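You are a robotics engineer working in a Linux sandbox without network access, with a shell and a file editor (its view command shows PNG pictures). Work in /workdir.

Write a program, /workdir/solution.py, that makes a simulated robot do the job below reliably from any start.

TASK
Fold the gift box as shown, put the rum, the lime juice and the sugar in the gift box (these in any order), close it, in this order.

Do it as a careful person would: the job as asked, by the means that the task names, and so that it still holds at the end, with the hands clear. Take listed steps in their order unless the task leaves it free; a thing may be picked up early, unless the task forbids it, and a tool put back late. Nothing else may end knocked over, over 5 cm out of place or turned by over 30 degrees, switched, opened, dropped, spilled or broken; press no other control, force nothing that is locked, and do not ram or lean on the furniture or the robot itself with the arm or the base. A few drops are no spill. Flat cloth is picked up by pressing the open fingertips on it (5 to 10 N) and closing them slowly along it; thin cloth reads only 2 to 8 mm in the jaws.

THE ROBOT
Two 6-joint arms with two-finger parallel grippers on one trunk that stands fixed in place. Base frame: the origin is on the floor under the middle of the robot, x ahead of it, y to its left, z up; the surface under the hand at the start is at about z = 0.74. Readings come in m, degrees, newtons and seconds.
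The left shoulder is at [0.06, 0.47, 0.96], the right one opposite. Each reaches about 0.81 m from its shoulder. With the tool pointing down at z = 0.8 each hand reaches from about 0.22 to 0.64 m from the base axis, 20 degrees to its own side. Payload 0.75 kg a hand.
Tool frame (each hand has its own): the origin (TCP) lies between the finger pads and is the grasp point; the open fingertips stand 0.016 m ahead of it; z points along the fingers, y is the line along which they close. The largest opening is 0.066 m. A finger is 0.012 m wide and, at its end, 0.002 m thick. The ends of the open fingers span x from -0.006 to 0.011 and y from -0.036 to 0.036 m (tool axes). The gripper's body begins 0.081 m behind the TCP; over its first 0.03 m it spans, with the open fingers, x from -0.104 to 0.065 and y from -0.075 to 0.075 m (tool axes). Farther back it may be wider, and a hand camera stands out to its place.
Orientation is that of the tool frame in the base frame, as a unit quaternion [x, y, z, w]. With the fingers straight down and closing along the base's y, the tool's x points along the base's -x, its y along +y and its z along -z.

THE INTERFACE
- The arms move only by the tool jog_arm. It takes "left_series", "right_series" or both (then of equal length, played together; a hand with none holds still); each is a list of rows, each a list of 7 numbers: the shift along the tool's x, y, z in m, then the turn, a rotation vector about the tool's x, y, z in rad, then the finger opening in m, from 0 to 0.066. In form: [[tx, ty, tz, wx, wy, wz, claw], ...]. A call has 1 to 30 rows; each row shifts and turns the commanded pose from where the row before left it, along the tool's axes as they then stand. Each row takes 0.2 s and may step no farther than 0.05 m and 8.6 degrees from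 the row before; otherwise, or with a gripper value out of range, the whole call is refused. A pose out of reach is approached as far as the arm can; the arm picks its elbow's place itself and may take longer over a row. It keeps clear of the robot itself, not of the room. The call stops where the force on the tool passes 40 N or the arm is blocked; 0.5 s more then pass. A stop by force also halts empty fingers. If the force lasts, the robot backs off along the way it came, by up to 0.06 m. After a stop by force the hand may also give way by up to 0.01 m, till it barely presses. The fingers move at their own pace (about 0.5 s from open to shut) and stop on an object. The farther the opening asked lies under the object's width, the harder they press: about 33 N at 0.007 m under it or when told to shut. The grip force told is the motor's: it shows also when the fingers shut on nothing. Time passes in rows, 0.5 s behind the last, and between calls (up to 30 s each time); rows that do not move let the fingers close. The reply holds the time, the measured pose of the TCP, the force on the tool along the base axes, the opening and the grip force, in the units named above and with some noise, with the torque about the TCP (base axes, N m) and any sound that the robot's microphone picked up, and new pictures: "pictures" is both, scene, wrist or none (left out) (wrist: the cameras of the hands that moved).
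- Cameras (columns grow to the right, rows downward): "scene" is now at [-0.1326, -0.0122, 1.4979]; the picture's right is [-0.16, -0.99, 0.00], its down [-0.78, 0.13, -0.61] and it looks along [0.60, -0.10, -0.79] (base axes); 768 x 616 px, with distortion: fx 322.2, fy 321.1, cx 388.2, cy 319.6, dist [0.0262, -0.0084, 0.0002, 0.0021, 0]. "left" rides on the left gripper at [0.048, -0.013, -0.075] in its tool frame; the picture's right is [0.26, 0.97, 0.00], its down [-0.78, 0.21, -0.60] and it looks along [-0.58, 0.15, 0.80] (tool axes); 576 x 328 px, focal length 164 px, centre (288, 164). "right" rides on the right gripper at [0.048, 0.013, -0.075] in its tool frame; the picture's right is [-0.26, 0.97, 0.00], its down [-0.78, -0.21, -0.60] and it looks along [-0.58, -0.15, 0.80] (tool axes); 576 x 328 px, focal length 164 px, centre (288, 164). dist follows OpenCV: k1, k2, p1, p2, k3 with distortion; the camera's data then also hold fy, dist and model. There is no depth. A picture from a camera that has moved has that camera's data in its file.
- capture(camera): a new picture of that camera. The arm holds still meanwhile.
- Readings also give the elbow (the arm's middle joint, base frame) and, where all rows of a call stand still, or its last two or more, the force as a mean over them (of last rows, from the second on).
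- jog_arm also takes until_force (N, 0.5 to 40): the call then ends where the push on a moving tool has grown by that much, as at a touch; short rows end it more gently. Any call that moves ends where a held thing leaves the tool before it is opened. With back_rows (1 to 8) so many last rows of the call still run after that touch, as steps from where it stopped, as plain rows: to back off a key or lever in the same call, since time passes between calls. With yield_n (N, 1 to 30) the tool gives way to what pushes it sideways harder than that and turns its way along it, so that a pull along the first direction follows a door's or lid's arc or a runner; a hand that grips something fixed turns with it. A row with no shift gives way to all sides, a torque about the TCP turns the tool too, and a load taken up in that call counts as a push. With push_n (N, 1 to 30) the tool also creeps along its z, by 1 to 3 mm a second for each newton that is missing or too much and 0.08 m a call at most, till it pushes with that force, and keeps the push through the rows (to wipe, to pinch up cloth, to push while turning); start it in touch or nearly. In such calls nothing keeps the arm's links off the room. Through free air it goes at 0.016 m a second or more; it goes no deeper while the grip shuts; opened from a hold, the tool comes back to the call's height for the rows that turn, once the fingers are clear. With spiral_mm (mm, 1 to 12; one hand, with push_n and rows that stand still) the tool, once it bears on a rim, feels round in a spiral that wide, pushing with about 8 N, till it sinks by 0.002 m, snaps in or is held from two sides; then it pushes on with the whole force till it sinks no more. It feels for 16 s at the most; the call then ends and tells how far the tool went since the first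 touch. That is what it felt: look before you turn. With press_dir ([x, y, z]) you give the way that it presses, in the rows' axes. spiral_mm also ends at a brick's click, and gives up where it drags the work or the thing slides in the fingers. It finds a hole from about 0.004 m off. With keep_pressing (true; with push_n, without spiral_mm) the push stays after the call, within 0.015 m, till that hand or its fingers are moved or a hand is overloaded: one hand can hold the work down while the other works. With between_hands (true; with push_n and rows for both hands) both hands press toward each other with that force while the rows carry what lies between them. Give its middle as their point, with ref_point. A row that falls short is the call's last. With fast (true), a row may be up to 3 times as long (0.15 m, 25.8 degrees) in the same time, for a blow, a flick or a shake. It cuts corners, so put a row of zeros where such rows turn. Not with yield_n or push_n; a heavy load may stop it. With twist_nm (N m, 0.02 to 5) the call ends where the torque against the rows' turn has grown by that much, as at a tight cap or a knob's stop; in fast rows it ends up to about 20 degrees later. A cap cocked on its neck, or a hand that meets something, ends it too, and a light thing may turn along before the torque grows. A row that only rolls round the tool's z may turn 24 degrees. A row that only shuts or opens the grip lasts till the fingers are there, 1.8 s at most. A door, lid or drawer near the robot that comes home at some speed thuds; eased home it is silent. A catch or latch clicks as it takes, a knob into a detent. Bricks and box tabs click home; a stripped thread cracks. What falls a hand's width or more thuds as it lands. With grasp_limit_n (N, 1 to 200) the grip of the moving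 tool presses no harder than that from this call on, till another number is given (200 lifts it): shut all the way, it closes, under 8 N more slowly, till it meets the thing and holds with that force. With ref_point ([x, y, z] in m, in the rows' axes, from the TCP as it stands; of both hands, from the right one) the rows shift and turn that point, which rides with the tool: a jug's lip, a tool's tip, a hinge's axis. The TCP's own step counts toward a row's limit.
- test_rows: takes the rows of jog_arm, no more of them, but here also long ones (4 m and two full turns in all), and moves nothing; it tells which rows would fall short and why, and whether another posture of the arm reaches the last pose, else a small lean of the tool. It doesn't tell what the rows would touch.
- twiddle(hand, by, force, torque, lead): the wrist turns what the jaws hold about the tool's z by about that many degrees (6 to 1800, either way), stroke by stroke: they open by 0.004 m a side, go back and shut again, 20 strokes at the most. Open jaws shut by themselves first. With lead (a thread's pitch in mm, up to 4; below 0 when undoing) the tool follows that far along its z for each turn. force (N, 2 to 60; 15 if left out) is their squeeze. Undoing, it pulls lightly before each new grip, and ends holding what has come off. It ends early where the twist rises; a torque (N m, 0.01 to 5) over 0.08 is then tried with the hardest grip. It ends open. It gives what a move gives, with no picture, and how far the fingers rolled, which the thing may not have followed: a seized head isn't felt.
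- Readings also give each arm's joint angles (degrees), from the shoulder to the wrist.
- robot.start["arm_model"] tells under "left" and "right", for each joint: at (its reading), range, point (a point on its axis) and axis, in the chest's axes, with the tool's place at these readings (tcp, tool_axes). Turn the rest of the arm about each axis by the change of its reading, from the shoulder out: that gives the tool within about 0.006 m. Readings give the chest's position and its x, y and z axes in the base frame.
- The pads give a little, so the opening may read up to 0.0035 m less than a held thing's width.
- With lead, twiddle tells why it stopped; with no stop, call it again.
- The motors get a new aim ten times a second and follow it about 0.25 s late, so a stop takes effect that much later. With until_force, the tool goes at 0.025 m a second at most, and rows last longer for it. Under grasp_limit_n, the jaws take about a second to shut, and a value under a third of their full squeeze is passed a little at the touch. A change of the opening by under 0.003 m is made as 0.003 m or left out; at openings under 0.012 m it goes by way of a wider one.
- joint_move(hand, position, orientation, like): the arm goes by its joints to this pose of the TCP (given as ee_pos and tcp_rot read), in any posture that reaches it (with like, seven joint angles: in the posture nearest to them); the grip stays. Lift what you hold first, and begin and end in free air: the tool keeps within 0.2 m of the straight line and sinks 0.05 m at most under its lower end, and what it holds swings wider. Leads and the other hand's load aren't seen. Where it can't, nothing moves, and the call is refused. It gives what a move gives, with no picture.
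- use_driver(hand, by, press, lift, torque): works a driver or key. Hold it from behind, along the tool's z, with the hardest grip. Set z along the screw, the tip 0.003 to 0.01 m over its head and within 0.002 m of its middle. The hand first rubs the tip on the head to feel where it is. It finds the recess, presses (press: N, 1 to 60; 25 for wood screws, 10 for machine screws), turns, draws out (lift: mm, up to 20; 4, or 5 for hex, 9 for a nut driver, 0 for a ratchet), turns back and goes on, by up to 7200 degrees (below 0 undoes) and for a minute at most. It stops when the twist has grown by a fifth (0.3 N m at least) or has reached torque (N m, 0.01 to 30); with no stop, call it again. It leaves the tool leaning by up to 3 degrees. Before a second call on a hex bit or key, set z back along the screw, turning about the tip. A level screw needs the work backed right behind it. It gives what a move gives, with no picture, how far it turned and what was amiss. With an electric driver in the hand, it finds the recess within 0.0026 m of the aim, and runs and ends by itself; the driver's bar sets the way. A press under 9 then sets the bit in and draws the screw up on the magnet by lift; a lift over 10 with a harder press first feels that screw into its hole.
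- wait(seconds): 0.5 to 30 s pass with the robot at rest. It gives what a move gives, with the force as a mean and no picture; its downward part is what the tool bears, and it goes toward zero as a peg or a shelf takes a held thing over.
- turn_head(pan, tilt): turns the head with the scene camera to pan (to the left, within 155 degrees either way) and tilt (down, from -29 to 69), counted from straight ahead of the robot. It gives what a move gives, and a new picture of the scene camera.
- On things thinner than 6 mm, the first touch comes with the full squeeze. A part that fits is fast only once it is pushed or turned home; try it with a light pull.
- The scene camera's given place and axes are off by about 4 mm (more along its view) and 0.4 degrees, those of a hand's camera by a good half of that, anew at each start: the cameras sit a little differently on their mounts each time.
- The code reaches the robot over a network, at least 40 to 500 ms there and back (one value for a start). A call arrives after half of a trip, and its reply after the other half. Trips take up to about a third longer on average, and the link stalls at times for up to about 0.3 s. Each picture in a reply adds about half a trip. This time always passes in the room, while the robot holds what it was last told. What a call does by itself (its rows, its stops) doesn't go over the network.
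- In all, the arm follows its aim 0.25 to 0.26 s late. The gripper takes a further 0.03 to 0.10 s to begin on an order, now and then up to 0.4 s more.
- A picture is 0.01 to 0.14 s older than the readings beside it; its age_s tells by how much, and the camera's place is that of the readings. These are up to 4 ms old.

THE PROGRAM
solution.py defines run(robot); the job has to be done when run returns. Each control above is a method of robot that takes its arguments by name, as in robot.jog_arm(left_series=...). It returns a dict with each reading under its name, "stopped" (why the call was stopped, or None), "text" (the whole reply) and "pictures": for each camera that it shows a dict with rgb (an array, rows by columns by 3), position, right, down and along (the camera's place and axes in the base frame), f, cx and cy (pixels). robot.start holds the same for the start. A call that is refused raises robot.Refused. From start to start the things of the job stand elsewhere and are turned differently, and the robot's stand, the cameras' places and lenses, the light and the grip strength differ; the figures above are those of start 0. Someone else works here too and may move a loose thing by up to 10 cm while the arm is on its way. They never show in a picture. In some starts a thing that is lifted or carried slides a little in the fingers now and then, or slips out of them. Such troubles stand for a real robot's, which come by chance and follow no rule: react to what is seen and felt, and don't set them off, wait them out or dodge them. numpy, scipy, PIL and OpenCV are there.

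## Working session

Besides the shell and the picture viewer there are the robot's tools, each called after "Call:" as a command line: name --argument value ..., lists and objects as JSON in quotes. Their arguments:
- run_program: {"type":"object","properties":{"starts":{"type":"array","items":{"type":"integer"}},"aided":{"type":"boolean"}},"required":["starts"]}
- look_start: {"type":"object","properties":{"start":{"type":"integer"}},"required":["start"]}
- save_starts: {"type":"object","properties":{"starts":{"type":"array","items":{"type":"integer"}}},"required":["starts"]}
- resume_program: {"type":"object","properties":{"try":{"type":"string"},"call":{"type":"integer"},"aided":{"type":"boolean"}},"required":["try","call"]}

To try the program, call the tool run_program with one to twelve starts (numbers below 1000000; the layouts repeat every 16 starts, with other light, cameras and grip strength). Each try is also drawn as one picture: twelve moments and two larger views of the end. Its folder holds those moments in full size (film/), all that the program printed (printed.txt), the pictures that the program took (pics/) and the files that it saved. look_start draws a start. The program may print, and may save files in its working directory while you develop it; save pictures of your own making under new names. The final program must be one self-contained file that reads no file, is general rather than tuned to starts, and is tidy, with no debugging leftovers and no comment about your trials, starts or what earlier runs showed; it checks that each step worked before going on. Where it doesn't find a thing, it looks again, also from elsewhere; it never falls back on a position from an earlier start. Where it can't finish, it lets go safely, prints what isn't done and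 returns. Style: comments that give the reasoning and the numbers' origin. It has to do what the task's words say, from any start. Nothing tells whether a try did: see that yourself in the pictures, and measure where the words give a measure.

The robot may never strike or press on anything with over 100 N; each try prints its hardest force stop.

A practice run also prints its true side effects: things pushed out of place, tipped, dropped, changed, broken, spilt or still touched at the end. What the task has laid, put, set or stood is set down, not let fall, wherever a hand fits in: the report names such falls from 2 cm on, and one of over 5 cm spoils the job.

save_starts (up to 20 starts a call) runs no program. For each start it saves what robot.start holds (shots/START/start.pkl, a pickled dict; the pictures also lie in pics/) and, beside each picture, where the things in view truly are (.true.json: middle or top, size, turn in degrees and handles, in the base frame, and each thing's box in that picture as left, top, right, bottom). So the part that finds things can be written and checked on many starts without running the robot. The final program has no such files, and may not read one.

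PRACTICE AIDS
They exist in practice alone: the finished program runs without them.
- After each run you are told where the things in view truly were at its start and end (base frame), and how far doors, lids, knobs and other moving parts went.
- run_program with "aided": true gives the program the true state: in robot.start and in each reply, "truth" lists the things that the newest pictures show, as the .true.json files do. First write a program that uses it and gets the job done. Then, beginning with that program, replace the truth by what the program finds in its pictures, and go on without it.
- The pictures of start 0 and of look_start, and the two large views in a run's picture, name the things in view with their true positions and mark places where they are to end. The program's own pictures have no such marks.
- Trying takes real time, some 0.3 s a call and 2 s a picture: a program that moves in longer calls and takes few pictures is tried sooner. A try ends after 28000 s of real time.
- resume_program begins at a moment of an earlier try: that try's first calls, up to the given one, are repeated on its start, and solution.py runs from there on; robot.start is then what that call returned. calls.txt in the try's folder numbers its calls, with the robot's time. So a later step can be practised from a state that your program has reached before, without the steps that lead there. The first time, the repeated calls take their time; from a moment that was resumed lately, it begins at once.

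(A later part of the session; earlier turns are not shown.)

View /tmp/a.png

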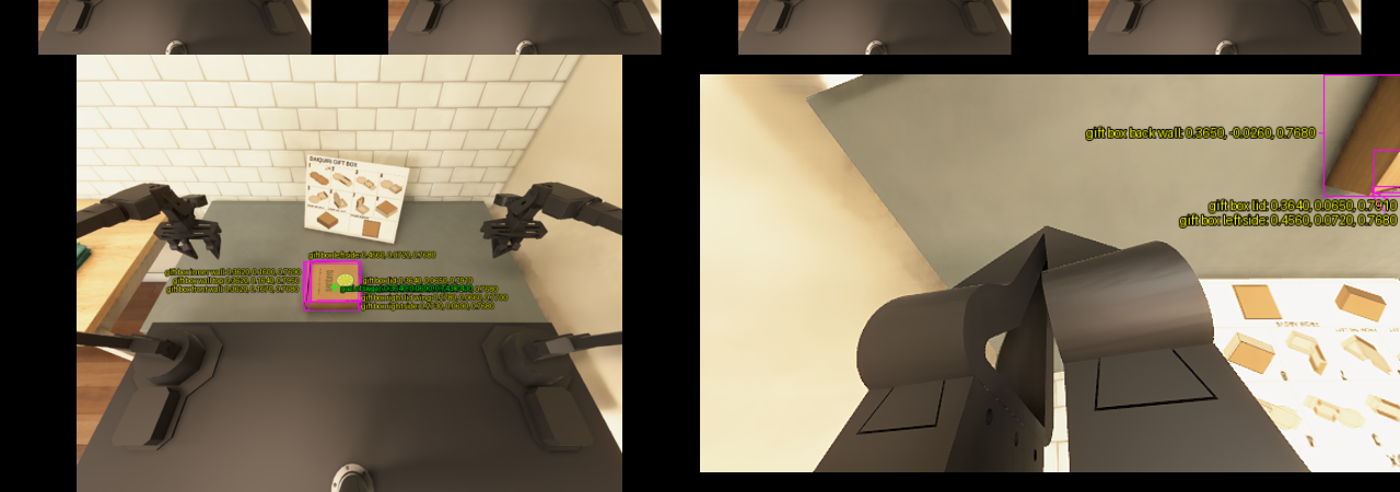

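```bash
cd /workdir; wc dev/*.py; cat dev/motion.py
```

```text
     9     16    422 dev/an1.py
    30    109   1640 dev/an2.py
    23     60   1431 dev/an3.py
    19     61   1404 dev/an4.py
    25     89   1779 dev/an5.py
    20     68   1287 dev/an6.py
    30     99   1667 dev/base0.py
    13     53    732 dev/bench.py
   110    510   6755 dev/dbg.py
    77    298   4665 dev/dry.py
    67    527   4173 dev/exp.py
   120    335   6860 dev/exp_old.py
    33    103   1662 dev/geo.py
    22     59   1306 dev/it0.py
    17     64    990 dev/it1.py
     9     53    648 dev/it2.py
   115    817   6380 dev/items.py
   877   5519  46096 dev/job.py
   105    623   5032 dev/job_old.py
   325   2079  16610 dev/job_v058.py
   470   2882  23953 dev/job_v075.py
   759   4683  39033 dev/job_v078.py
   817   5144  42690 dev/job_v089.py
   832   5326  44029 dev/job_v092.py
    21     47   1085 dev/kin0.py
   281   1360  11957 dev/motion.py
   200    925   8133 dev/motion_old.py
     9     32    468 dev/off.py
    17     85   1115 dev/pick.py
    26     89   1435 dev/replay.py
     3      8    133 dev/run.py
    19     80   1152 dev/sheet.py
   337   2330  17557 dev/vision.py
   323   2180  16331 dev/vision_v090.py
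  6160  36713 320610 total
import re
from functools import partial

import numpy as np
import cv2
from scipy.spatial.transform import Rotation

HANDS = ("left", "right")
TABLE = 0.74
TIP = 0.016
OPEN = 0.066


def turn(vec):
    """Rotation matrix of a rotation vector."""
    return cv2.Rodrigues(np.asarray(vec, float))[0]


def turn_between(a, b):
    """Rotation vector (outer axes) that takes orientation a to orientation b."""
    return Rotation.from_matrix(b @ a.T).as_rotvec()


def unit(v):
    v = np.asarray(v, float)
    return v / np.linalg.norm(v)


def frame(rot=np.eye(3), pos=(0, 0, 0)):
    m = np.eye(4)
    m[:3, :3], m[:3, 3] = rot, pos
    return m


def inverse(m):
    return frame(m[:3, :3].T, -m[:3, :3].T @ m[:3, 3])


def apply(m, points):
    return np.asarray(points, float) @ m[:3, :3].T + m[:3, 3]


def blend(a, b, s):
    return frame(turn(s * turn_between(a[:3, :3], b[:3, :3])) @ a[:3, :3], a[:3, 3] + s * (b[:3, 3] - a[:3, 3]))


def gap(a, b):
    return np.linalg.norm(a[:3, 3] - b[:3, 3]), np.degrees(np.linalg.norm(turn_between(a[:3, :3], b[:3, :3])))


TO_TIP = frame(pos=(0, 0, TIP))
MOVING = [0, 1, 3, 4, 5, 6]
MAX_ROLL, SPARE_ROLL = np.radians([170, 22])
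STIFFNESS = np.array([155.0, 155, 155, 80, 80, 80])


class Stop(Exception):
    """A step can't go on as planned."""


class Arm:
    """Kinematics of one arm; all poses are those of the point between the fingertips."""

    def __init__(self, name, start):
        self.name = name
        model, chest = start["arm_model"][name], np.array(start["chest position"])
        self.axes = np.array([unit(model["axis"][j]) for j in MOVING])
        self.points = np.array(model["point"])[MOVING] + chest
        self.q0 = np.radians(model["at"])[MOVING]
        self.limits = np.radians(model["range"])[MOVING]
        self.limits[5] += [-SPARE_ROLL, SPARE_ROLL]
        u, _, vt = np.linalg.svd(np.array(model["tool_axes"]).T)
        self.home = frame(u @ vt, np.array(model["tcp"]) + chest) @ TO_TIP
        self.error = np.zeros(6)
        self.friction = np.radians([[0, -0.4, 0, 0, -0.2, 0], [0.2, 1.15, 0.58, 0.25, 0.35, 0.25]]).T.copy()
        self.doubt = np.tile(np.diag(np.radians([0.5, 0.15]) ** 2), (6, 1, 1))
        self.read(start)
        self.resync()
        self.opening = float(np.clip(self.width, 0, OPEN))

    def read(self, reply):
        n = self.name
        self.reading = frame(Rotation.from_quat(reply[n + "_tcp_rot"]).as_matrix(), reply[n + "_ee_pos"]) @ TO_TIP
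        self.q = self.solve(self.reading, np.radians(reply[n + "_joint angles"])[MOVING])[0]
        self.width = reply[n + "_gripper_width"]
        self.force = np.array(reply[n + "_contact_force"])

    def resync(self):
        """The robot now commands the pose that it measures."""
        self.command, self.goal = self.reading.copy(), self.q.copy()
        self.slack, self.load, self.travel = np.zeros((3, 6))
        self.push = np.zeros(3)

    @property
    def pose(self):
        return self.forward(self.q + self.error)[0]

    @property
    def aim(self):
        return self.forward(self.goal + self.error)[0]

    def forward(self, q):
        rot, pos, axes, points = np.eye(3), np.zeros(3), [], []
        for axis, point, angle in zip(self.axes, self.points, q - self.q0):
            axes.append(rot @ axis)
            points.append(rot @ point + pos)
            step = turn(axis * angle)
            pos = pos + rot @ (point - step @ point)
            rot = rot @ step
        pose, axes, points = frame(rot, pos) @ self.home, np.array(axes), np.array(points)
        return pose, np.vstack([np.cross(axes, pose[:3, 3] - points).T, axes.T]), points

    def solve(self, pose, q, rounds=40):
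        for _ in range(rounds):
            now, jac, _ = self.forward(q)
            miss = np.r_[pose[:3, 3] - now[:3, 3], cv2.Rodrigues(pose[:3, :3] @ now[:3, :3].T)[0].ravel()]
            if np.abs(miss).max() < 2e-5:
                break
            step = np.linalg.solve(jac.T @ jac + 1e-5 * np.eye(6), jac.T @ miss)
            q = np.clip(q + step * min(1, 0.3 / np.abs(step).max()), *self.limits.T)
        return q, np.abs(miss).max()

    def posture(self, pose):
        """True joint angles for a pose, with the elbow up and the wrist bent down; None if out of reach."""
        for roll in (0, 2, -2):
            q, miss = self.solve(pose, np.array([0.7, 0.5, 1.7, 0, 0.9, roll]))
            if miss < 1e-3 and q[4] > 0 and abs(q[3]) < 2.3:
                return q
        return None

    def follow(self, poses, q):
        """True joint angles along these poses, going on from q."""
        path = []
        for pose in poses:
            q, miss = self.solve(pose, q)
            if miss > 2e-3:
                raise Stop(f"the {self.name} hand can't reach {pose[:3, 3].round(3)}")
            path.append(q)
        return path

    def lead(self, path, forces):
        """Commands that make the joints follow this path and the tips push with these forces."""
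        commands = []
        for q, force in zip(path, forces):
            q = np.r_[q[:5], np.clip(q[5], -MAX_ROLL, MAX_ROLL)]
            step, load = q - self.error - self.goal, self.forward(q)[1][:3].T @ force / STIFFNESS
            self.slack = np.clip(self.slack + 12 * step + 3 * (load - self.load), -self.friction[:, 1], self.friction[:, 1])
            self.travel = np.where(step * self.travel >= 0, self.travel, 0) + step
            self.goal, self.load, self.push = q - self.error, load, force
            commands.append(self.forward(self.goal + self.friction[:, 0] + self.slack + load)[0])
        return commands

    def learn(self, moved):
        """After a move through free air, what each joint lags is its friction plus its unbalanced weight."""
        lag = self.solve(self.command, self.q)[0] - self.q
        for j in range(6):
            self.doubt[j] += np.diag(np.radians([0.3, 0.03]) ** 2) * min(1.0, moved / 0.15)
            if abs(self.travel[j]) < np.radians(1.0) or (j in (3, 5) and abs(self.q[4]) < 0.25):
                continue
            seen = np.array([1.0, np.sign(self.travel[j])])
            gain = self.doubt[j] @ seen / (seen @ self.doubt[j] @ seen + np.radians(0.13) ** 2)
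            self.friction[j] += gain * (lag[j] - seen @ self.friction[j])
            self.doubt[j] -= np.outer(gain, seen @ self.doubt[j])
        self.friction[:, 1] = np.maximum(self.friction[:, 1], np.radians(0.05))

    def rows(self, commands):
        rows, last = [], self.command @ inverse(TO_TIP)
        for command in commands:
            now = command @ inverse(TO_TIP)
            step = inverse(last) @ now
            rows.append([*map(float, step[:3, 3]), *map(float, Rotation.from_matrix(step[:3, :3]).as_rotvec()), self.opening])
            last = now
        return rows


def sample(start, waypoints, step, step_deg=6.0):
    poses = []
    for end in waypoints:
        dist, angle = gap(start, end)
        n = max(1, int(np.ceil(max(dist / step, angle / step_deg) - 1e-6)))
        poses += [blend(start, end, (i + 1) / n) for i in range(n)]
        start = end
    return poses


class Body:
    def __init__(self, robot):
        self.robot = robot
        self.arms = {h: Arm(h, robot.start) for h in HANDS}
        self.clicks, self.carrying = 0, None

    def take(self, reply):
        self.clicks += str(reply.get("heard", "")).count("click")
        for arm in self.arms.values():
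            arm.read(reply)
        if reply["stopped"]:
            for arm in self.arms.values():
                arm.resync()
            raise Stop(reply["stopped"])

    def play(self, hand, commands, **options):
        arm, other = self.arms[hand], self.arms[HANDS[hand == "left"]]
        state, pinning = (arm.goal, arm.slack, arm.load, arm.push), other.push
        while commands:
            commands = sample(arm.command, commands, 0.04, 8.0)
            rows, arm.command = arm.rows(commands[:30]), commands[:30][-1]
            try:
                self.take(self.robot.jog_arm(**{hand + "_series": rows}, **options))
                commands = commands[30:]
            except Stop as stop:
                # Board that springs out from between the fingers ends a call as a dropped thing does.
                if self.carrying or "left the tool" not in str(stop):
                    raise
                row = re.search(r"row (\d+)", str(stop))
                commands = commands[min(int(row[1]) if row else 1, len(commands) - 1):] if len(commands) > 1 else []
                if pinning.any():
                    self.press(other.name, pinning, 2)
                arm.goal, arm.slack, arm.load, arm.push = state

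    def move(self, hand, waypoints, step=0.02, opening=None, push=None, **options):
        """Along straight lines; push is a force (base axes) or a function of the pose that gives one."""
        arm = self.arms[hand]
        poses = sample(arm.aim, waypoints, step)
        moved = gap(arm.aim, poses[-1])[0]
        if opening is not None:
            arm.opening = float(opening)
        forces = [np.zeros(3) if push is None else push(p) if callable(push) else np.array(push, float) for p in poses]
        self.play(hand, arm.lead(arm.follow(poses, arm.goal + arm.error), forces), **options)
        if push is None:
            arm.learn(moved)

    def trace(self, hand, poses, forces, **options):
        """One row a pose, each with the force (base axes) that the tips are to exert there."""
        arm = self.arms[hand]
        self.play(hand, arm.lead(arm.follow(poses, arm.goal + arm.error), forces), **options)

    def together(self, **paths):
        """Both hands at once; each path is that hand's poses (30 at most) and the forces to exert there."""
        series = {}
        for hand, (poses, forces) in paths.items():
            arm = self.arms[hand]
            commands = arm.lead(arm.follow(poses, arm.goal + arm.error), forces)
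            series[hand + "_series"], arm.command = arm.rows(commands), commands[-1]
        self.take(self.robot.jog_arm(**series))

    def swing(self, hand, pose, opening=None):
        """Through free air by the joints, which can't run into the wrist's singular pose or a joint's end."""
        arm = self.arms[hand]
        start, end = arm.goal + arm.error, arm.posture(pose)
        if end is None:
            raise Stop(f"the {hand} hand can't reach {pose[:3, 3].round(3)}")
        moved = gap(arm.aim, pose)[0]
        n = int(max(moved / 0.025, np.abs(end - start).max() / 0.1)) + 2
        if opening is not None:
            arm.opening = float(opening)
        ease = np.sin(np.linspace(0, np.pi / 2, n + 1)[1:])
        self.play(hand, arm.lead([start + s * (end - start) for s in ease], np.zeros((n, 3))))
        arm.learn(moved)

    def anchor(self, hand):
        """Rows are relative, and one that falls short shifts all later ones; a joint move names the pose outright."""
        arm, like = self.arms[hand], np.zeros(7)
        pose, before, like[MOVING] = arm.command @ inverse(TO_TIP), arm.q, np.degrees(arm.q)
        try:
            self.take(self.robot.joint_move(hand=hand, position=pose[:3, 3].tolist(), like=like.tolist(),
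                                            orientation=Rotation.from_matrix(pose[:3, :3]).as_quat().tolist()))
        except self.robot.Refused:
            return
        arm.friction[:, 0] -= arm.q - before

    def press(self, hand, force, rows=4, **options):
        """Lean on what the tips touch with this force (base axes), without dragging it."""
        arm = self.arms[hand]
        arm.goal, arm.load = arm.q.copy(), np.zeros(6)
        goal = arm.lead([arm.q + arm.error], [np.array(force, float)])[0]
        self.play(hand, [blend(arm.command, goal, (i + 1) / rows) for i in range(rows)], **options)

    def grip(self, hand, opening, rows=3, **options):
        arm = self.arms[hand]
        arm.opening = float(opening)
        self.play(hand, [arm.command] * rows, **options)
```

```bash
cd /workdir; cat dev/job.py | head -520
```

```text
U, V, UP = np.eye(3)
OWN = {"left": 1, "right": -1}
SIDE = {1: "far", -1: "near"}


def spin(axis, degrees):
    return turn(np.asarray(axis, float) * np.radians(degrees))


def spot(x, y, yaw=0.0):
    return frame(spin(UP, yaw), [x, y, TABLE])


def lifted(pose, height):
    return frame(pos=height / 1000 * UP) @ pose


def tool(lean_u, lean_v, az):
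    """Orientation with the wrist leaning by these degrees toward +u and +v; the fingers close toward azimuth az."""
    z = -unit([np.tan(np.radians(lean_u)), np.tan(np.radians(lean_v)), 1])
    y = np.array([np.cos(np.radians(az)), np.sin(np.radians(az)), 0])
    y = unit(y - z * (y @ z))
    return np.c_[np.cross(y, z), y, z]


def astride(out, side, roll, lean):
    """Orientation that closes across a crease: finger `side` is the outer one, the wrist is rolled outward by
    `roll` and leans along the crease (toward UP x out) by `lean` degrees."""
    y = side * out
    return spin(np.cross(UP, out), roll) @ spin(out, -lean) @ np.c_[np.cross(y, -UP), y, -UP]


def heel(rot):
    """From the middle of a fingertip to its lower corner (mm)."""
    return rot[:, 0] * np.clip(2.5 - 100 * rot[2, 0], -6, 11)


def radial(out, degrees, r, off=0.0):
    """The point r along a panel that is folded up by this angle, and off its middle plane on the outer side."""
    c, s = np.cos(np.radians(degrees)), np.sin(np.radians(degrees))
    return out * (r * c + off * s) + UP * (r * s - off * c)


def need(condition, otherwise):
    if not condition:
        raise Stop(otherwise)


class Bench:
    """What all steps share: places in the box's axes, looking, parking, and moving the box."""

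    def __init__(self, robot):
        self.robot, self.body = robot, Body(robot)
        self.arms, self.eye = self.body.arms, Tracker(self.body)
        self.edge, self.attempt = 0.25, 0

    def at(self, place, rot):
        """Pose for a place (mm) and an orientation in the box's axes."""
        return self.eye.box @ frame(rot, np.array(place, float) / 1000)

    def on(self, panel, place, rot, angles):
        """Pose that rides on a panel, given in the flat blank's coordinates (mm), for these changed angles."""
        return folded(self.eye.box, self.eye.angles | angles)[panel] @ frame(rot, np.array(place, float) / 1000)

    def where(self, hand):
        return apply(inverse(self.eye.box), self.arms[hand].pose[:3, 3]) * 1000

    def force(self, force):
        return self.eye.box[:3, :3] @ np.asarray(force, float)

    def holds(self, hand, least, most):
        return least < self.arms[hand].width * 1000 < most

    def rise(self, hand, height):
        pose = self.arms[hand].aim
        if pose[2, 3] < TABLE + height / 1000 - 0.002:
            self.body.move(hand, [frame(pose[:3, :3], [*pose[:2, 3], TABLE + height / 1000])], 0.015)

    def over(self, hand, pose, opening, height=85):
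        """Brings the hand over a pose, above the walls."""
        self.rise(hand, height)
        self.body.swing(hand, frame(pose[:3, :3], [*pose[:2, 3], TABLE + height / 1000]), opening / 1000)

    def park(self, hand, x=0.33, y=0.42):
        pose = frame(tool(0, 0, 90), [x, OWN[hand] * y, TABLE + 0.22])
        if gap(self.arms[hand].aim, pose)[0] > 0.03:
            self.rise(hand, 110)
            self.body.swing(hand, pose)
            self.body.anchor(hand)

    def release(self, hand, by=12):
        self.body.grip(hand, min(OPEN, self.arms[hand].width + by / 1000), grasp_limit_n=200)

    def withdraw(self):
        """Lets go and takes both hands away, each first backward along its fingers."""
        self.body.carrying = None
        for hand in ("right", "left"):
            arm = self.arms[hand]
            for move in (lambda: self.release(hand, 45) if arm.width > 0.001 else None,
                         lambda: self.body.move(hand, [arm.aim @ frame(pos=-0.04 * UP)], 0.01), lambda: self.park(hand)):
                try:
                    move()
                except (Stop, self.robot.Refused) as stop:
                    print("on the way back:", stop)

    def settle(self, hand, pose, within=0.0012):
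        """Corrects for where the joints' friction left the hand."""
        arm = self.arms[hand]
        self.body.move(hand, [pose], 0.008)
        for _ in range(2):
            miss = pose[:3, 3] - arm.pose[:3, 3]
            if np.linalg.norm(miss[:2]) < within:
                break
            self.body.move(hand, [frame(pos=miss * [0.8, 0.8, 0]) @ arm.aim] * 2)

    def look(self, camera, options=({},)):
        self.eye.loosen()
        seen = self.eye.look(camera, None, 3, options) or self.eye.look("scene", None, 3, options)
        need(seen, "the box isn't seen where it was")

    def gauge(self, camera, panel, angles):
        """Measures a crease that may stand near any of these angles."""
        self.look(camera, [{panel: angle} for angle in angles])
        return self.eye.angles[panel]

    def locate(self):
        """Finds the box anew, from other places of the hands and the head if need be."""
        yaws = np.degrees(yaw_of(self.eye.box)) + np.arange(-48, 49, 4)
        for x, y, pan in ((0.33, 0.42, 0), (0.25, 0.6, 12), (0.45, 0.62, -12)):
            for hand in HANDS:
                self.park(hand, x, y)
            self.robot.turn_head(pan=pan, tilt=55)
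            if self.eye.search(yaws):
                return
        raise Stop("the box isn't found")

    def calibrate(self):
        """Shows the blank to each hand's camera in six postures, which tells the joints' zero errors."""
        if self.attempt:
            self.eye = Tracker(self.body)
            self.locate()
        before = self.eye.box
        for hand, s in OWN.items():
            seen = 0
            for i, (x, y, z, lean_u, lean_v, az) in enumerate(2 * (
                    (300, 130, 150, 15, 0, 50), (340, 220, 120, 0, 0, 0), (350, 100, 110, 0, 30, 0),
                    (400, 130, 110, -25, 10, 80), (430, 180, 100, 0, 10, 20), (330, 40, 100, -10, 35, -20))):
                if i >= 6 and seen >= 5:
                    break
                self.body.swing(hand, frame(tool(lean_u, s * lean_v, 90 + s * (az - 90)), [x / 1000, s * y / 1000, TABLE + z / 1000]), OPEN)
                seen += self.eye.look(hand, tries=6)
            self.park(hand)
            need(seen >= 4, f"the {hand} camera doesn't show the blank")
        view = self.eye.capture("scene")
        need(self.eye.look("scene", view) and gap(before, self.eye.box)[0] < 0.025, "the blank was moved meanwhile")
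        self.edge = table_edge(view, self.eye.camera("scene", view, self.eye.state))

    def hold(self, hand, u, v, lean_u=-10, lean_v=30, force=10):
        """Pins the board down with the shut fingers."""
        rot = tool(lean_u, OWN[hand] * lean_v, 90)
        pose = self.at(np.array([u, v, 3.0]) - heel(rot), rot)
        self.over(hand, pose, 0)
        self.body.move(hand, [lifted(pose, 10)], 0.012)
        self.body.move(hand, [pose], 0.003, push=-3 * UP)
        self.body.press(hand, -force * UP)

    def slide(self, goal, force=6):
        """Drags the blank to the goal pose with a fingertip of each hand."""
        for within in (0.012, 0.012, 0.015, 0.018, 0.02):
            shift, angle = gap(self.eye.box, goal)
            if shift < within and angle < 5:
                return
            for hand, v in (("left", 130), ("right", -200)):
                x = apply(self.eye.box, v / 1000 * V)[0]
                self.hold(hand, np.clip((0.38 - x) * 1000, -60, 60), v, lean_u=0, lean_v=15, force=force)
            start, tips = self.eye.box, {hand: arm.aim for hand, arm in self.arms.items()}
            n = int(np.clip(max(shift / 0.006, angle / 1.5), 4, 30))
            shifts = [blend(start, goal, s) @ inverse(start) for s in np.linspace(0, 1, n + 1)[1:]]
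            drag = lambda tip: 0.4 * unit((shifts[-1] @ tip - tip)[:3, 3]) - UP
            self.body.together(**{hand: ([m @ tip for m in shifts], [force * drag(tip)] * n) for hand, tip in tips.items()})
            self.eye.place(goal)
            self.eye.loosen(0.01, 0.04)
            for hand in HANDS:
                self.park(hand)
            self.look("scene")
        raise Stop("the blank doesn't slide to its place")

    def take_front(self):
        """The left hand grips the double front wall."""
        pose = lambda: self.at([0, 93.3, 14], astride(V, 1, 0, 0))
        if not (self.holds("left", 6, 11) and gap(self.arms["left"].pose, pose())[0] < 0.015):
            self.over("left", pose(), 40)
            self.look("left")
            self.body.move("left", [pose()], 0.01)
            self.body.grip("left", 0, 5, grasp_limit_n=200)
            need(self.holds("left", 6, 11), "the fingers missed the front wall")

    def carry(self, goal):
        """Drags the box by its front wall, and keeps hold of it."""
        self.take_front()
        grip = inverse(self.eye.box) @ self.arms["left"].aim
        goal = frame(goal[:3, :3], [*goal[:2, 3], self.eye.box[2, 3]])
        self.body.move("left", [blend(self.eye.box, goal, s) @ grip for s in np.linspace(0, 1, 4 + int(gap(self.eye.box, goal)[1] / 3))[1:]], 0.01)
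        self.eye.place(self.arms["left"].pose @ inverse(grip))

    def work_place(self, x=0.362, inside=0.09, y=0.07):
        """Where the box lies for the work: at x, but with its middle this far inside the table's edge."""
        return spot(max(x, self.edge + inside), y)

    def first_place(self):
        """The near side is folded farther out, where its ear lies on the table and the hand clears the robot's plate."""
        return self.work_place(0.398, 0.135, 0.075)


class Tray(Bench):
    """Folds the sides, the ears and the front wall."""

    def pinch(self, su, hover, squeeze, inward, down=11, upto=42):
        """Lifts a flat side: one finger presses the floor by the crease, the other takes the side's edge and rolls up."""
        hand, arm, body = "left", self.arms["left"], self.body
        out, side, edge, opening = su * U, 1, np.array([su * 144.7, 74, 0]), 61
        rot = lambda tilt: spin(np.cross(UP, out), tilt) @ astride(out, side, 0, 0)
        # Places are those of the outer fingertip.
        pose = lambda place, tilt: self.at(place - side * opening / 2 * rot(tilt)[:, 1], rot(tilt))
        tip = lambda finger: apply(inverse(self.eye.box) @ arm.pose, finger * side * arm.width / 2 * V) * 1000
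        self.over(hand, pose(edge, 0), opening, 75)
        body.move(hand, [pose(edge + 12 * out + 35 * UP, 0)], 0.012, grasp_limit_n=200)
        self.look(hand)
        opening = arm.width * 1000

        def touch(place, tilt, force):
            body.move(hand, [pose(place, tilt)], 0.003, push=-3 * UP)
            body.press(hand, -force * UP, 3)

        self.settle(hand, pose(edge + 1 * out + 10 * UP, 0))
        touch(edge + 1 * out + 2 * UP, 0, 6)
        board = tip(-1)[2]
        log('      inner', tip(-1), tip(1))
        body.move(hand, [pose(edge + 7 * out + 8 * UP, 6)], 0.004)
        touch(edge + 7 * out - UP, 6, 6)
        table = tip(1)[2]
        log('      outer', tip(-1), tip(1))
        body.move(hand, [pose(edge - 2 * out + table * UP, 6)], 0.002, push=self.force(-2 * UP - 4 * out))
        log('      slid', tip(-1), tip(1))
        level, trim = np.degrees(np.arcsin((board - table - hover) / opening)), 0.0
        for _ in range(4):
            body.move(hand, [pose(tip(1) * [1, 1, 0] + (table + hover) * UP, level + trim)] * 2, push=self.force(-down * UP - 2 * out))
            miss = level - np.degrees(np.arcsin((tip(-1) - tip(1))[2] / opening))
            log('      set', tip(-1), tip(1), level, '%.2f' % miss, arm.force)
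            if abs(miss) < 0.25:
                break
            trim += miss
        body.press(hand, self.force(-down * UP - inward * out), 1)
        body.grip(hand, 0, 6, grasp_limit_n=squeeze)
        log('      shut', tip(-1), tip(1), arm.width * 1000)
        if self.holds(hand, 48, 65):
            pivot, opening, angles = tip(-1), arm.width * 1000, np.linspace(0, upto, 15)[1:]
            body.trace(hand, [pose(pivot + 2 * np.sin(np.radians(t)) * UP + radial(out, t - level, opening), level + trim - t) for t in angles],
                       [self.force(-down * (1 - t / 150) * UP - inward * (1 - t / 80) * out) for t in angles])
        log('      rolled', tip(-1), tip(1), arm.force, arm.width * 1000)
        held = self.holds(hand, 42, 65)
        body.move(hand, [lifted(arm.aim, 6)] * 2, opening=min(OPEN, arm.width + 0.006), grasp_limit_n=200)
        body.grip(hand, OPEN, 1)
        body.move(hand, [self.at([*self.where(hand)[:2], 70], rot(-0.6 * upto))], 0.012)
        return held

    def sweep(self, hand, crease, width, start, upto, roll, lean, dwell=1.0):
        """Folds a panel along the box's side, whose edge stands off the table, with the inner face of the outer finger."""
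        body, su = self.body, int(np.sign(crease[0]))
        out, side, crease = su * U, -su * OWN[hand], np.array([*crease, 1.5])

        def pose(angle, start, shift=np.zeros(3)):
            rho = np.interp(angle, [50, 130], [roll, 0])
            rot = astride(out, side, rho, lean)
            depth = np.clip((radial(out, start, width, 1.5)[2] - 2) / np.cos(np.radians(roll)), 6, 15)
            tip = radial(out, angle, width, 1.5) - np.interp(angle, [min(start, 65), 70], [depth, 11]) * radial(out, max(angle, 90 - rho), 1)
            return self.at(crease + tip + shift - heel(rot) - 33 * side * rot[:, 1], rot)

        def push(angle):
            return self.force(radial(out, angle + 90, 1.2 + angle / 40) - out * np.interp(angle, [35, 70], [3, 0]))

        self.over(hand, pose(25, 25, 10 * out), 66, 90)
        body.move(hand, [pose(25, 25, 10 * out + 60 * UP)], 0.012, grasp_limit_n=200)
        self.look(hand)
        body.move(hand, [pose(start, start, 10 * out + 25 * UP), pose(start, start, 10 * out), pose(start, start, 2 * out)], 0.006)
        body.move(hand, [pose(start, start)] * 3, push=push(start))
        angles = np.arange(start, upto + 1, 3)[1:]
        body.trace(hand, [pose(a, start) for a in angles], [push(a) for a in angles])
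        # The board resists more toward the end, and the soft arm lags by that: push on till the finger is there.
        lag = lambda: 1000 * (self.arms[hand].pose - pose(angles[-1], start))[2, 3]
        first = lag()
        for more in (1.6, 2.2, 2.8):
            snap('      swept')
            log('        lag', lag(), self.where(hand), self.arms[hand].force)
            if lag() < 3.5 or self.arms[hand].force[2] > 24:
                break
            body.move(hand, [pose(angles[-1], start)] * 2, push=more * push(angles[-1]))
        self.robot.wait(seconds=dwell)
        body.move(hand, [pose(a, start) for a in np.arange(upto, min(70, upto - 30), -9)])
        self.rise(hand, 90)
        return first

    def fold_side(self, su):
        wall, *ears = (SIDE[su] + part for part in (" side", " front ear", " back ear"))
        standing = {wall: 92} | dict.fromkeys(ears, -40)
        if self.attempt:
            self.look("scene", [standing, *({wall: angle} | dict.fromkeys(ears, 0) for angle in (10, 55))])
        self.slide(self.first_place() if su < 0 else self.work_place(inside=0.055, y=0.085))
        self.hold("right", -su * 10, -85, -su * 8, force=15)
        for recipe in [None] * bool(self.attempt) + [(0.2, 9, 5), (0.0, 11, 6), (0.5, 8, 7), (0.2, 12, 5), (0.0, 9, 8)]:
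            if recipe:
                held = self.pinch(su, *recipe)
                self.eye.expect(6, {wall: 20 if held else 4})
                if not held:
                    continue
            if self.sweep("left", (su * 91.5, 50), 53.2, 17, 168, *((10, 20) if su > 0 else (8, 0))) > -1.5:
                self.eye.expect(5, standing)
                return
        raise Stop("the side doesn't come up")

    def tuck_ear(self, su, sv):
        """Takes an ear of a standing side by its faces and swings it inward."""
        body, wall = self.body, SIDE[su] + " side"
        ear, hand = SIDE[su] + (" front ear" if sv > 0 else " back ear"), "left" if sv > 0 else "right"
        lean = (-5, -6) if su > 0 > sv else (0, 0)

        def pose(stand, angle):
            panel = folded(np.eye(4), {wall: stand, ear: angle})[ear]
            place = apply(panel, np.array([su * 131.5, sv * 129.1, 1.5]) / 1000) * 1000
            return self.at(place, tool(*lean, np.degrees(np.arctan2(*(-su * sv * panel[1::-1, 2])))))

        self.over(hand, pose(self.eye.angles[wall], self.eye.angles[ear]), 55)
        self.look(hand, [{ear: a} for a in (-30, 0, 30, 75)] if self.attempt else [{}])
        stand, start = self.eye.angles[wall], self.eye.angles[ear]
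        body.move(hand, [lifted(pose(stand, start), 25), pose(stand, start)], 0.01, opening=0.045)
        body.grip(hand, 0, 6, grasp_limit_n=6)
        need(self.holds(hand, 1, 8), "the fingers missed the ear")
        self.eye.expect(4, {ear: 75})
        lean_out = lambda a: np.interp(a, [50, 110], [min(stand, 80), min(stand, 86)])
        body.move(hand, [pose(lean_out(a), a) for a in np.arange(start, 148, 5)])
        need(self.holds(hand, 1, 8), "the ear slipped from the fingers")
        body.move(hand, [pose(min(stand, 88), a) for a in np.arange(145, 79, -5)])
        self.release(hand, 22)
        self.rise(hand, 85)

    def tuck_ears(self, sv):
        """One hand pins the far end of the blank while the other tucks both ears of its own end."""
        self.slide(self.work_place(inside=0.055, y=0.08))
        pinning = "right" if sv > 0 else "left"
        self.park("left" if sv > 0 else "right")
        self.hold(pinning, 0, -sv * 125)
        for su in (1, -1):
            if (su, sv) not in self.done:
                self.tuck_ear(su, sv)
                self.done.add((su, sv))

    def front_pose(self, v, z, roll, opening=0.0, lean=0.0):
        """The inner fingertip of the left hand is at (v, z)."""
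        rot = astride(V, 1, roll, -lean)
        return self.at(np.array([12, v, z]) + rot[:, 1] * opening / 2, rot)

    def take_near_side(self):
        rot = astride(-U, -1, 0, 22)
        pose = lambda stand, back=0: self.at(np.array([-91.5, -15, 1.5]) + radial(-U, stand, 37.2) - back * rot[:, 2], rot)
        self.over("right", pose(self.eye.angles["near side"], 45), 50)
        self.look("right")
        stand = self.eye.angles["near side"]
        self.body.move("right", [pose(stand, 30), pose(stand)], 0.01, opening=0.035)
        self.body.grip("right", 0, 6, grasp_limit_n=200)
        need(self.holds("right", 1, 6), "the fingers missed the near side")
        self.body.move("right", [pose(90)] * 2)
        return pose(90)

    def lift_front(self):
        """Raises the straight front wall by its end; gives the way on for the left hand."""
        body, pose = self.body, self.front_pose
        tip = lambda a: np.array([0, 96.7, 1.5]) + radial(V, a, 111, 4) - np.interp(a, [10, 60, 90], [8, 13, 20]) * radial(V, max(a, 72), 1)
        self.over("left", pose(228, 35, 35), 0, 125)
        body.move("left", [pose(228, 35, 35)], 0.012)
        self.look("left")
        start = self.eye.angles["front wall"]
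        held = self.take_near_side()
        if start < 20:
            # Lifted by its side, the blank lets a fingertip under the wall's end.
            body.move("left", [pose(222, 4, 35)], 0.008)
            body.move("right", [lifted(held, 30)], 0.006)
            body.move("left", [pose(212, 3, 35), pose(203, 6, 35)], 0.003)
            body.move("right", [held], 0.005)
        body.press("right", -8 * UP)
        body.move("left", [pose(*tip(a)[1:], np.interp(a, [50, 90], [35, 22])) for a in np.arange(max(10, start - 25), 91, 2.5)],
                  push=self.force(-2 * V))
        return (84, 92, 22, 0), (70, 86, 22, 20), (60, 74, 22, 48), (56, 60, 22, 48)

    def catch_front(self):
        """Comes down astride a front wall that has sprung half open; gives the way on for the left hand."""
        self.take_near_side()
        self.body.press("right", -8 * UP)
        self.over("left", self.front_pose(90, 100, 35, 66), 66, 100)
        self.look("left")
        return (90, 78, 35, 66), (80, 72, 35, 60), (62, 60, 25, 52)

    def fold_front(self):
        body, pose, creases = self.body, self.front_pose, ("front wall", "wall top", "inner wall")
        self.slide(self.work_place())
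        self.park("right")
        way = self.lift_front() if self.eye.angles["inner wall"] < 35 else self.catch_front()
        self.eye.expect(6, dict(zip(creases, (52, 34, 72))))
        clicks = body.clicks
        for place in (*way, (58, 47, 18, 44), (62, 35, 10, 38, 7), (68, 24, 4, 32, 14), (74, 18, 0, 28, 20)):
            body.move("left", [pose(*place)], 0.004, opening=place[3] / 1000)
            snap('      way %s'%(place,), "left") if place[1]<40 else 0; log('        ', self.where("left"), self.arms["left"].force)
        # The tabs scrape over the floor and jam there, unless the inner finger lifts the wall a little as it pushes.
        for _ in range(3):
            body.grip("left", 0, 4, grasp_limit_n=200)
            snap('      shut', "left")
            body.move("left", [pose(86, self.where("left")[2] + 5, 8, 12, 20)] * 4)
            snap('      lifted', "left")
            if self.holds("left", 6, 10):
                break
            body.grip("left", 0.027)
            body.move("left", [pose(78, 10, 0, 27, 20)], 0.004)
        need(self.holds("left", 6, 10), "the inner wall isn't between the fingers")
        body.move("left", [pose(88.5, self.where("left")[2] - 3, -2, 9, 20)] * 4)
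        snap('      low', "left")
        self.release("right", 25)
        sprung = dict(self.eye.angles), dict(self.eye.unsure)
        self.eye.expect(0, dict(zip(creases, (90, 82, 99))) | {f"{s} {p}": 90 for s in SIDE.values() for p in ("side", "front ear")})
        try:
            if body.clicks < clicks + 2:
                self.press_ridge(clicks + 2)
        except Stop:
            self.eye.angles, self.eye.unsure = sprung
            raise
        self.park("right")
        self.release("left", 25)
        self.rise("left", 85)

    def press_ridge(self, clicks):
        """While the left hand holds the tabs over their slots, a right fingertip presses them home."""
        body, rot = self.body, tool(-6, -24, 0)
        ridge = lambda: self.at(np.array([-68, 90.5, 57]) - 2.5 * rot[:, 0], rot)
        self.over("right", ridge(), 0, 95)
        self.eye.loosen(0.006, 0.03)
        self.look("right")
        self.settle("right", lifted(ridge(), 8))
        body.grip("left", 0, 2, grasp_limit_n=8)
        body.move("right", [ridge()], 0.003, push=-4 * UP)
        for force in (9, 12, 14):
            body.press("right", -force * UP)
            snap('      press %d' % force, "left"); log('        ', self.where("right"), self.arms["right"].force, self.arms["left"].width * 1000)
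            if body.clicks >= clicks:
                break
        body.move("right", [lifted(ridge(), 15), frame(pos=self.force([0, -0.06, 0.05])) @ ridge()], 0.008)
        need(body.clicks >= clicks, "the tabs didn't click home")

    def flatten_ear(self, su):
        """Pushes a back ear on till it lies against its side."""
        body, hand, rot = self.body, "right", astride(-V, -1, 30, 0)

        def pose(angle):
            along = np.array([-su * np.sin(np.radians(angle)), -np.cos(np.radians(angle)), 0])
            centre = np.array([su * 91.5, -93.1, 53]) + 42 * along - 10 * su * np.cross(along, UP)
            return self.at(centre + 15 * rot[:, 2] - 2.5 * rot[:, 0], rot)

        self.carry(self.work_place())
        self.over(hand, pose(50), 0)
        self.look(hand)
        body.move(hand, [pose(50)], 0.01)
        angles = np.arange(55, 176, 5)
        body.trace(hand, [pose(a) for a in angles], [self.force(su * np.clip((a - 150) / 10, 0, 1) * U) for a in angles])
        self.robot.wait(seconds=3)
        body.move(hand, [pose(a) for a in np.arange(175, 69, -10)] + [lifted(pose(70), 45)])
        self.eye.expect(0, {SIDE[su] + " back ear": 100})


class Lid(Tray):
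    """Folds the wings, the flap and the back wall, and closes the box."""

    def tipped(self, degrees):
        """Change of the box's pose when it is tipped forward about its front edge."""
        edge = self.at([0, 98.2, 0], np.eye(3))
        return edge @ frame(spin(U, -degrees)) @ inverse(edge)

    def behind(self, tip, roll=45):
        """The shut right fingertips are at this place, with the wrist leaning back."""
        rot = astride(-V, -1, roll, 0)
        return self.at(np.array(tip) - 2.5 * rot[:, 0], rot)

    def under_lid(self, length, angle):
        return self.behind(np.array([0, -149.6, 1.5]) + radial(-V, angle, length, 3) - 25 * radial(-V, max(angle, 65), 1), 42)

    def lift_lid(self, length, upto):
        """Tips the box and lifts the lid's end with the right fingers; gives the tipping and the left hand's level pose."""
        body, hand = self.body, "right"
        self.carry(self.work_place())
        held, start = self.arms["left"].aim, self.eye.angles["lid"] - 3
        first = lambda: frame(pos=self.force(-0.03 * V)) @ self.tipped(8) @ self.under_lid(length, start)
        self.rise(hand, 110)
        body.swing(hand, lifted(first(), 70), 0)
        self.look(hand)
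        tipped = self.tipped(8)
        body.move("left", [tipped @ held], 0.02)
        body.move(hand, [first(), tipped @ self.under_lid(length, start)], 0.01)
        body.move(hand, [tipped @ self.under_lid(length, a) for a in np.arange(start, upto + 1, 2.5)])
        return tipped, held

    def raise_lid(self):
        body = self.body
        tipped, held = self.lift_lid(227, 120)
        self.robot.wait(seconds=10)
        body.move("right", [tipped @ self.under_lid(227, a) for a in np.arange(120, 35, -5)])
        body.move("right", [frame(pos=self.force([0, -0.05, 0.02])) @ self.arms["right"].aim])
        body.move("left", [held] * 3)
        self.eye.expect(3, {"back wall": 0, "flap": 0})
        need(self.gauge("scene", "lid", (5, 30, 54)) > 35, "the lid doesn't stay up")

    def fold_wing(self, su):
        body, hand, wing = self.body, "right", SIDE[su] + " wing"
```

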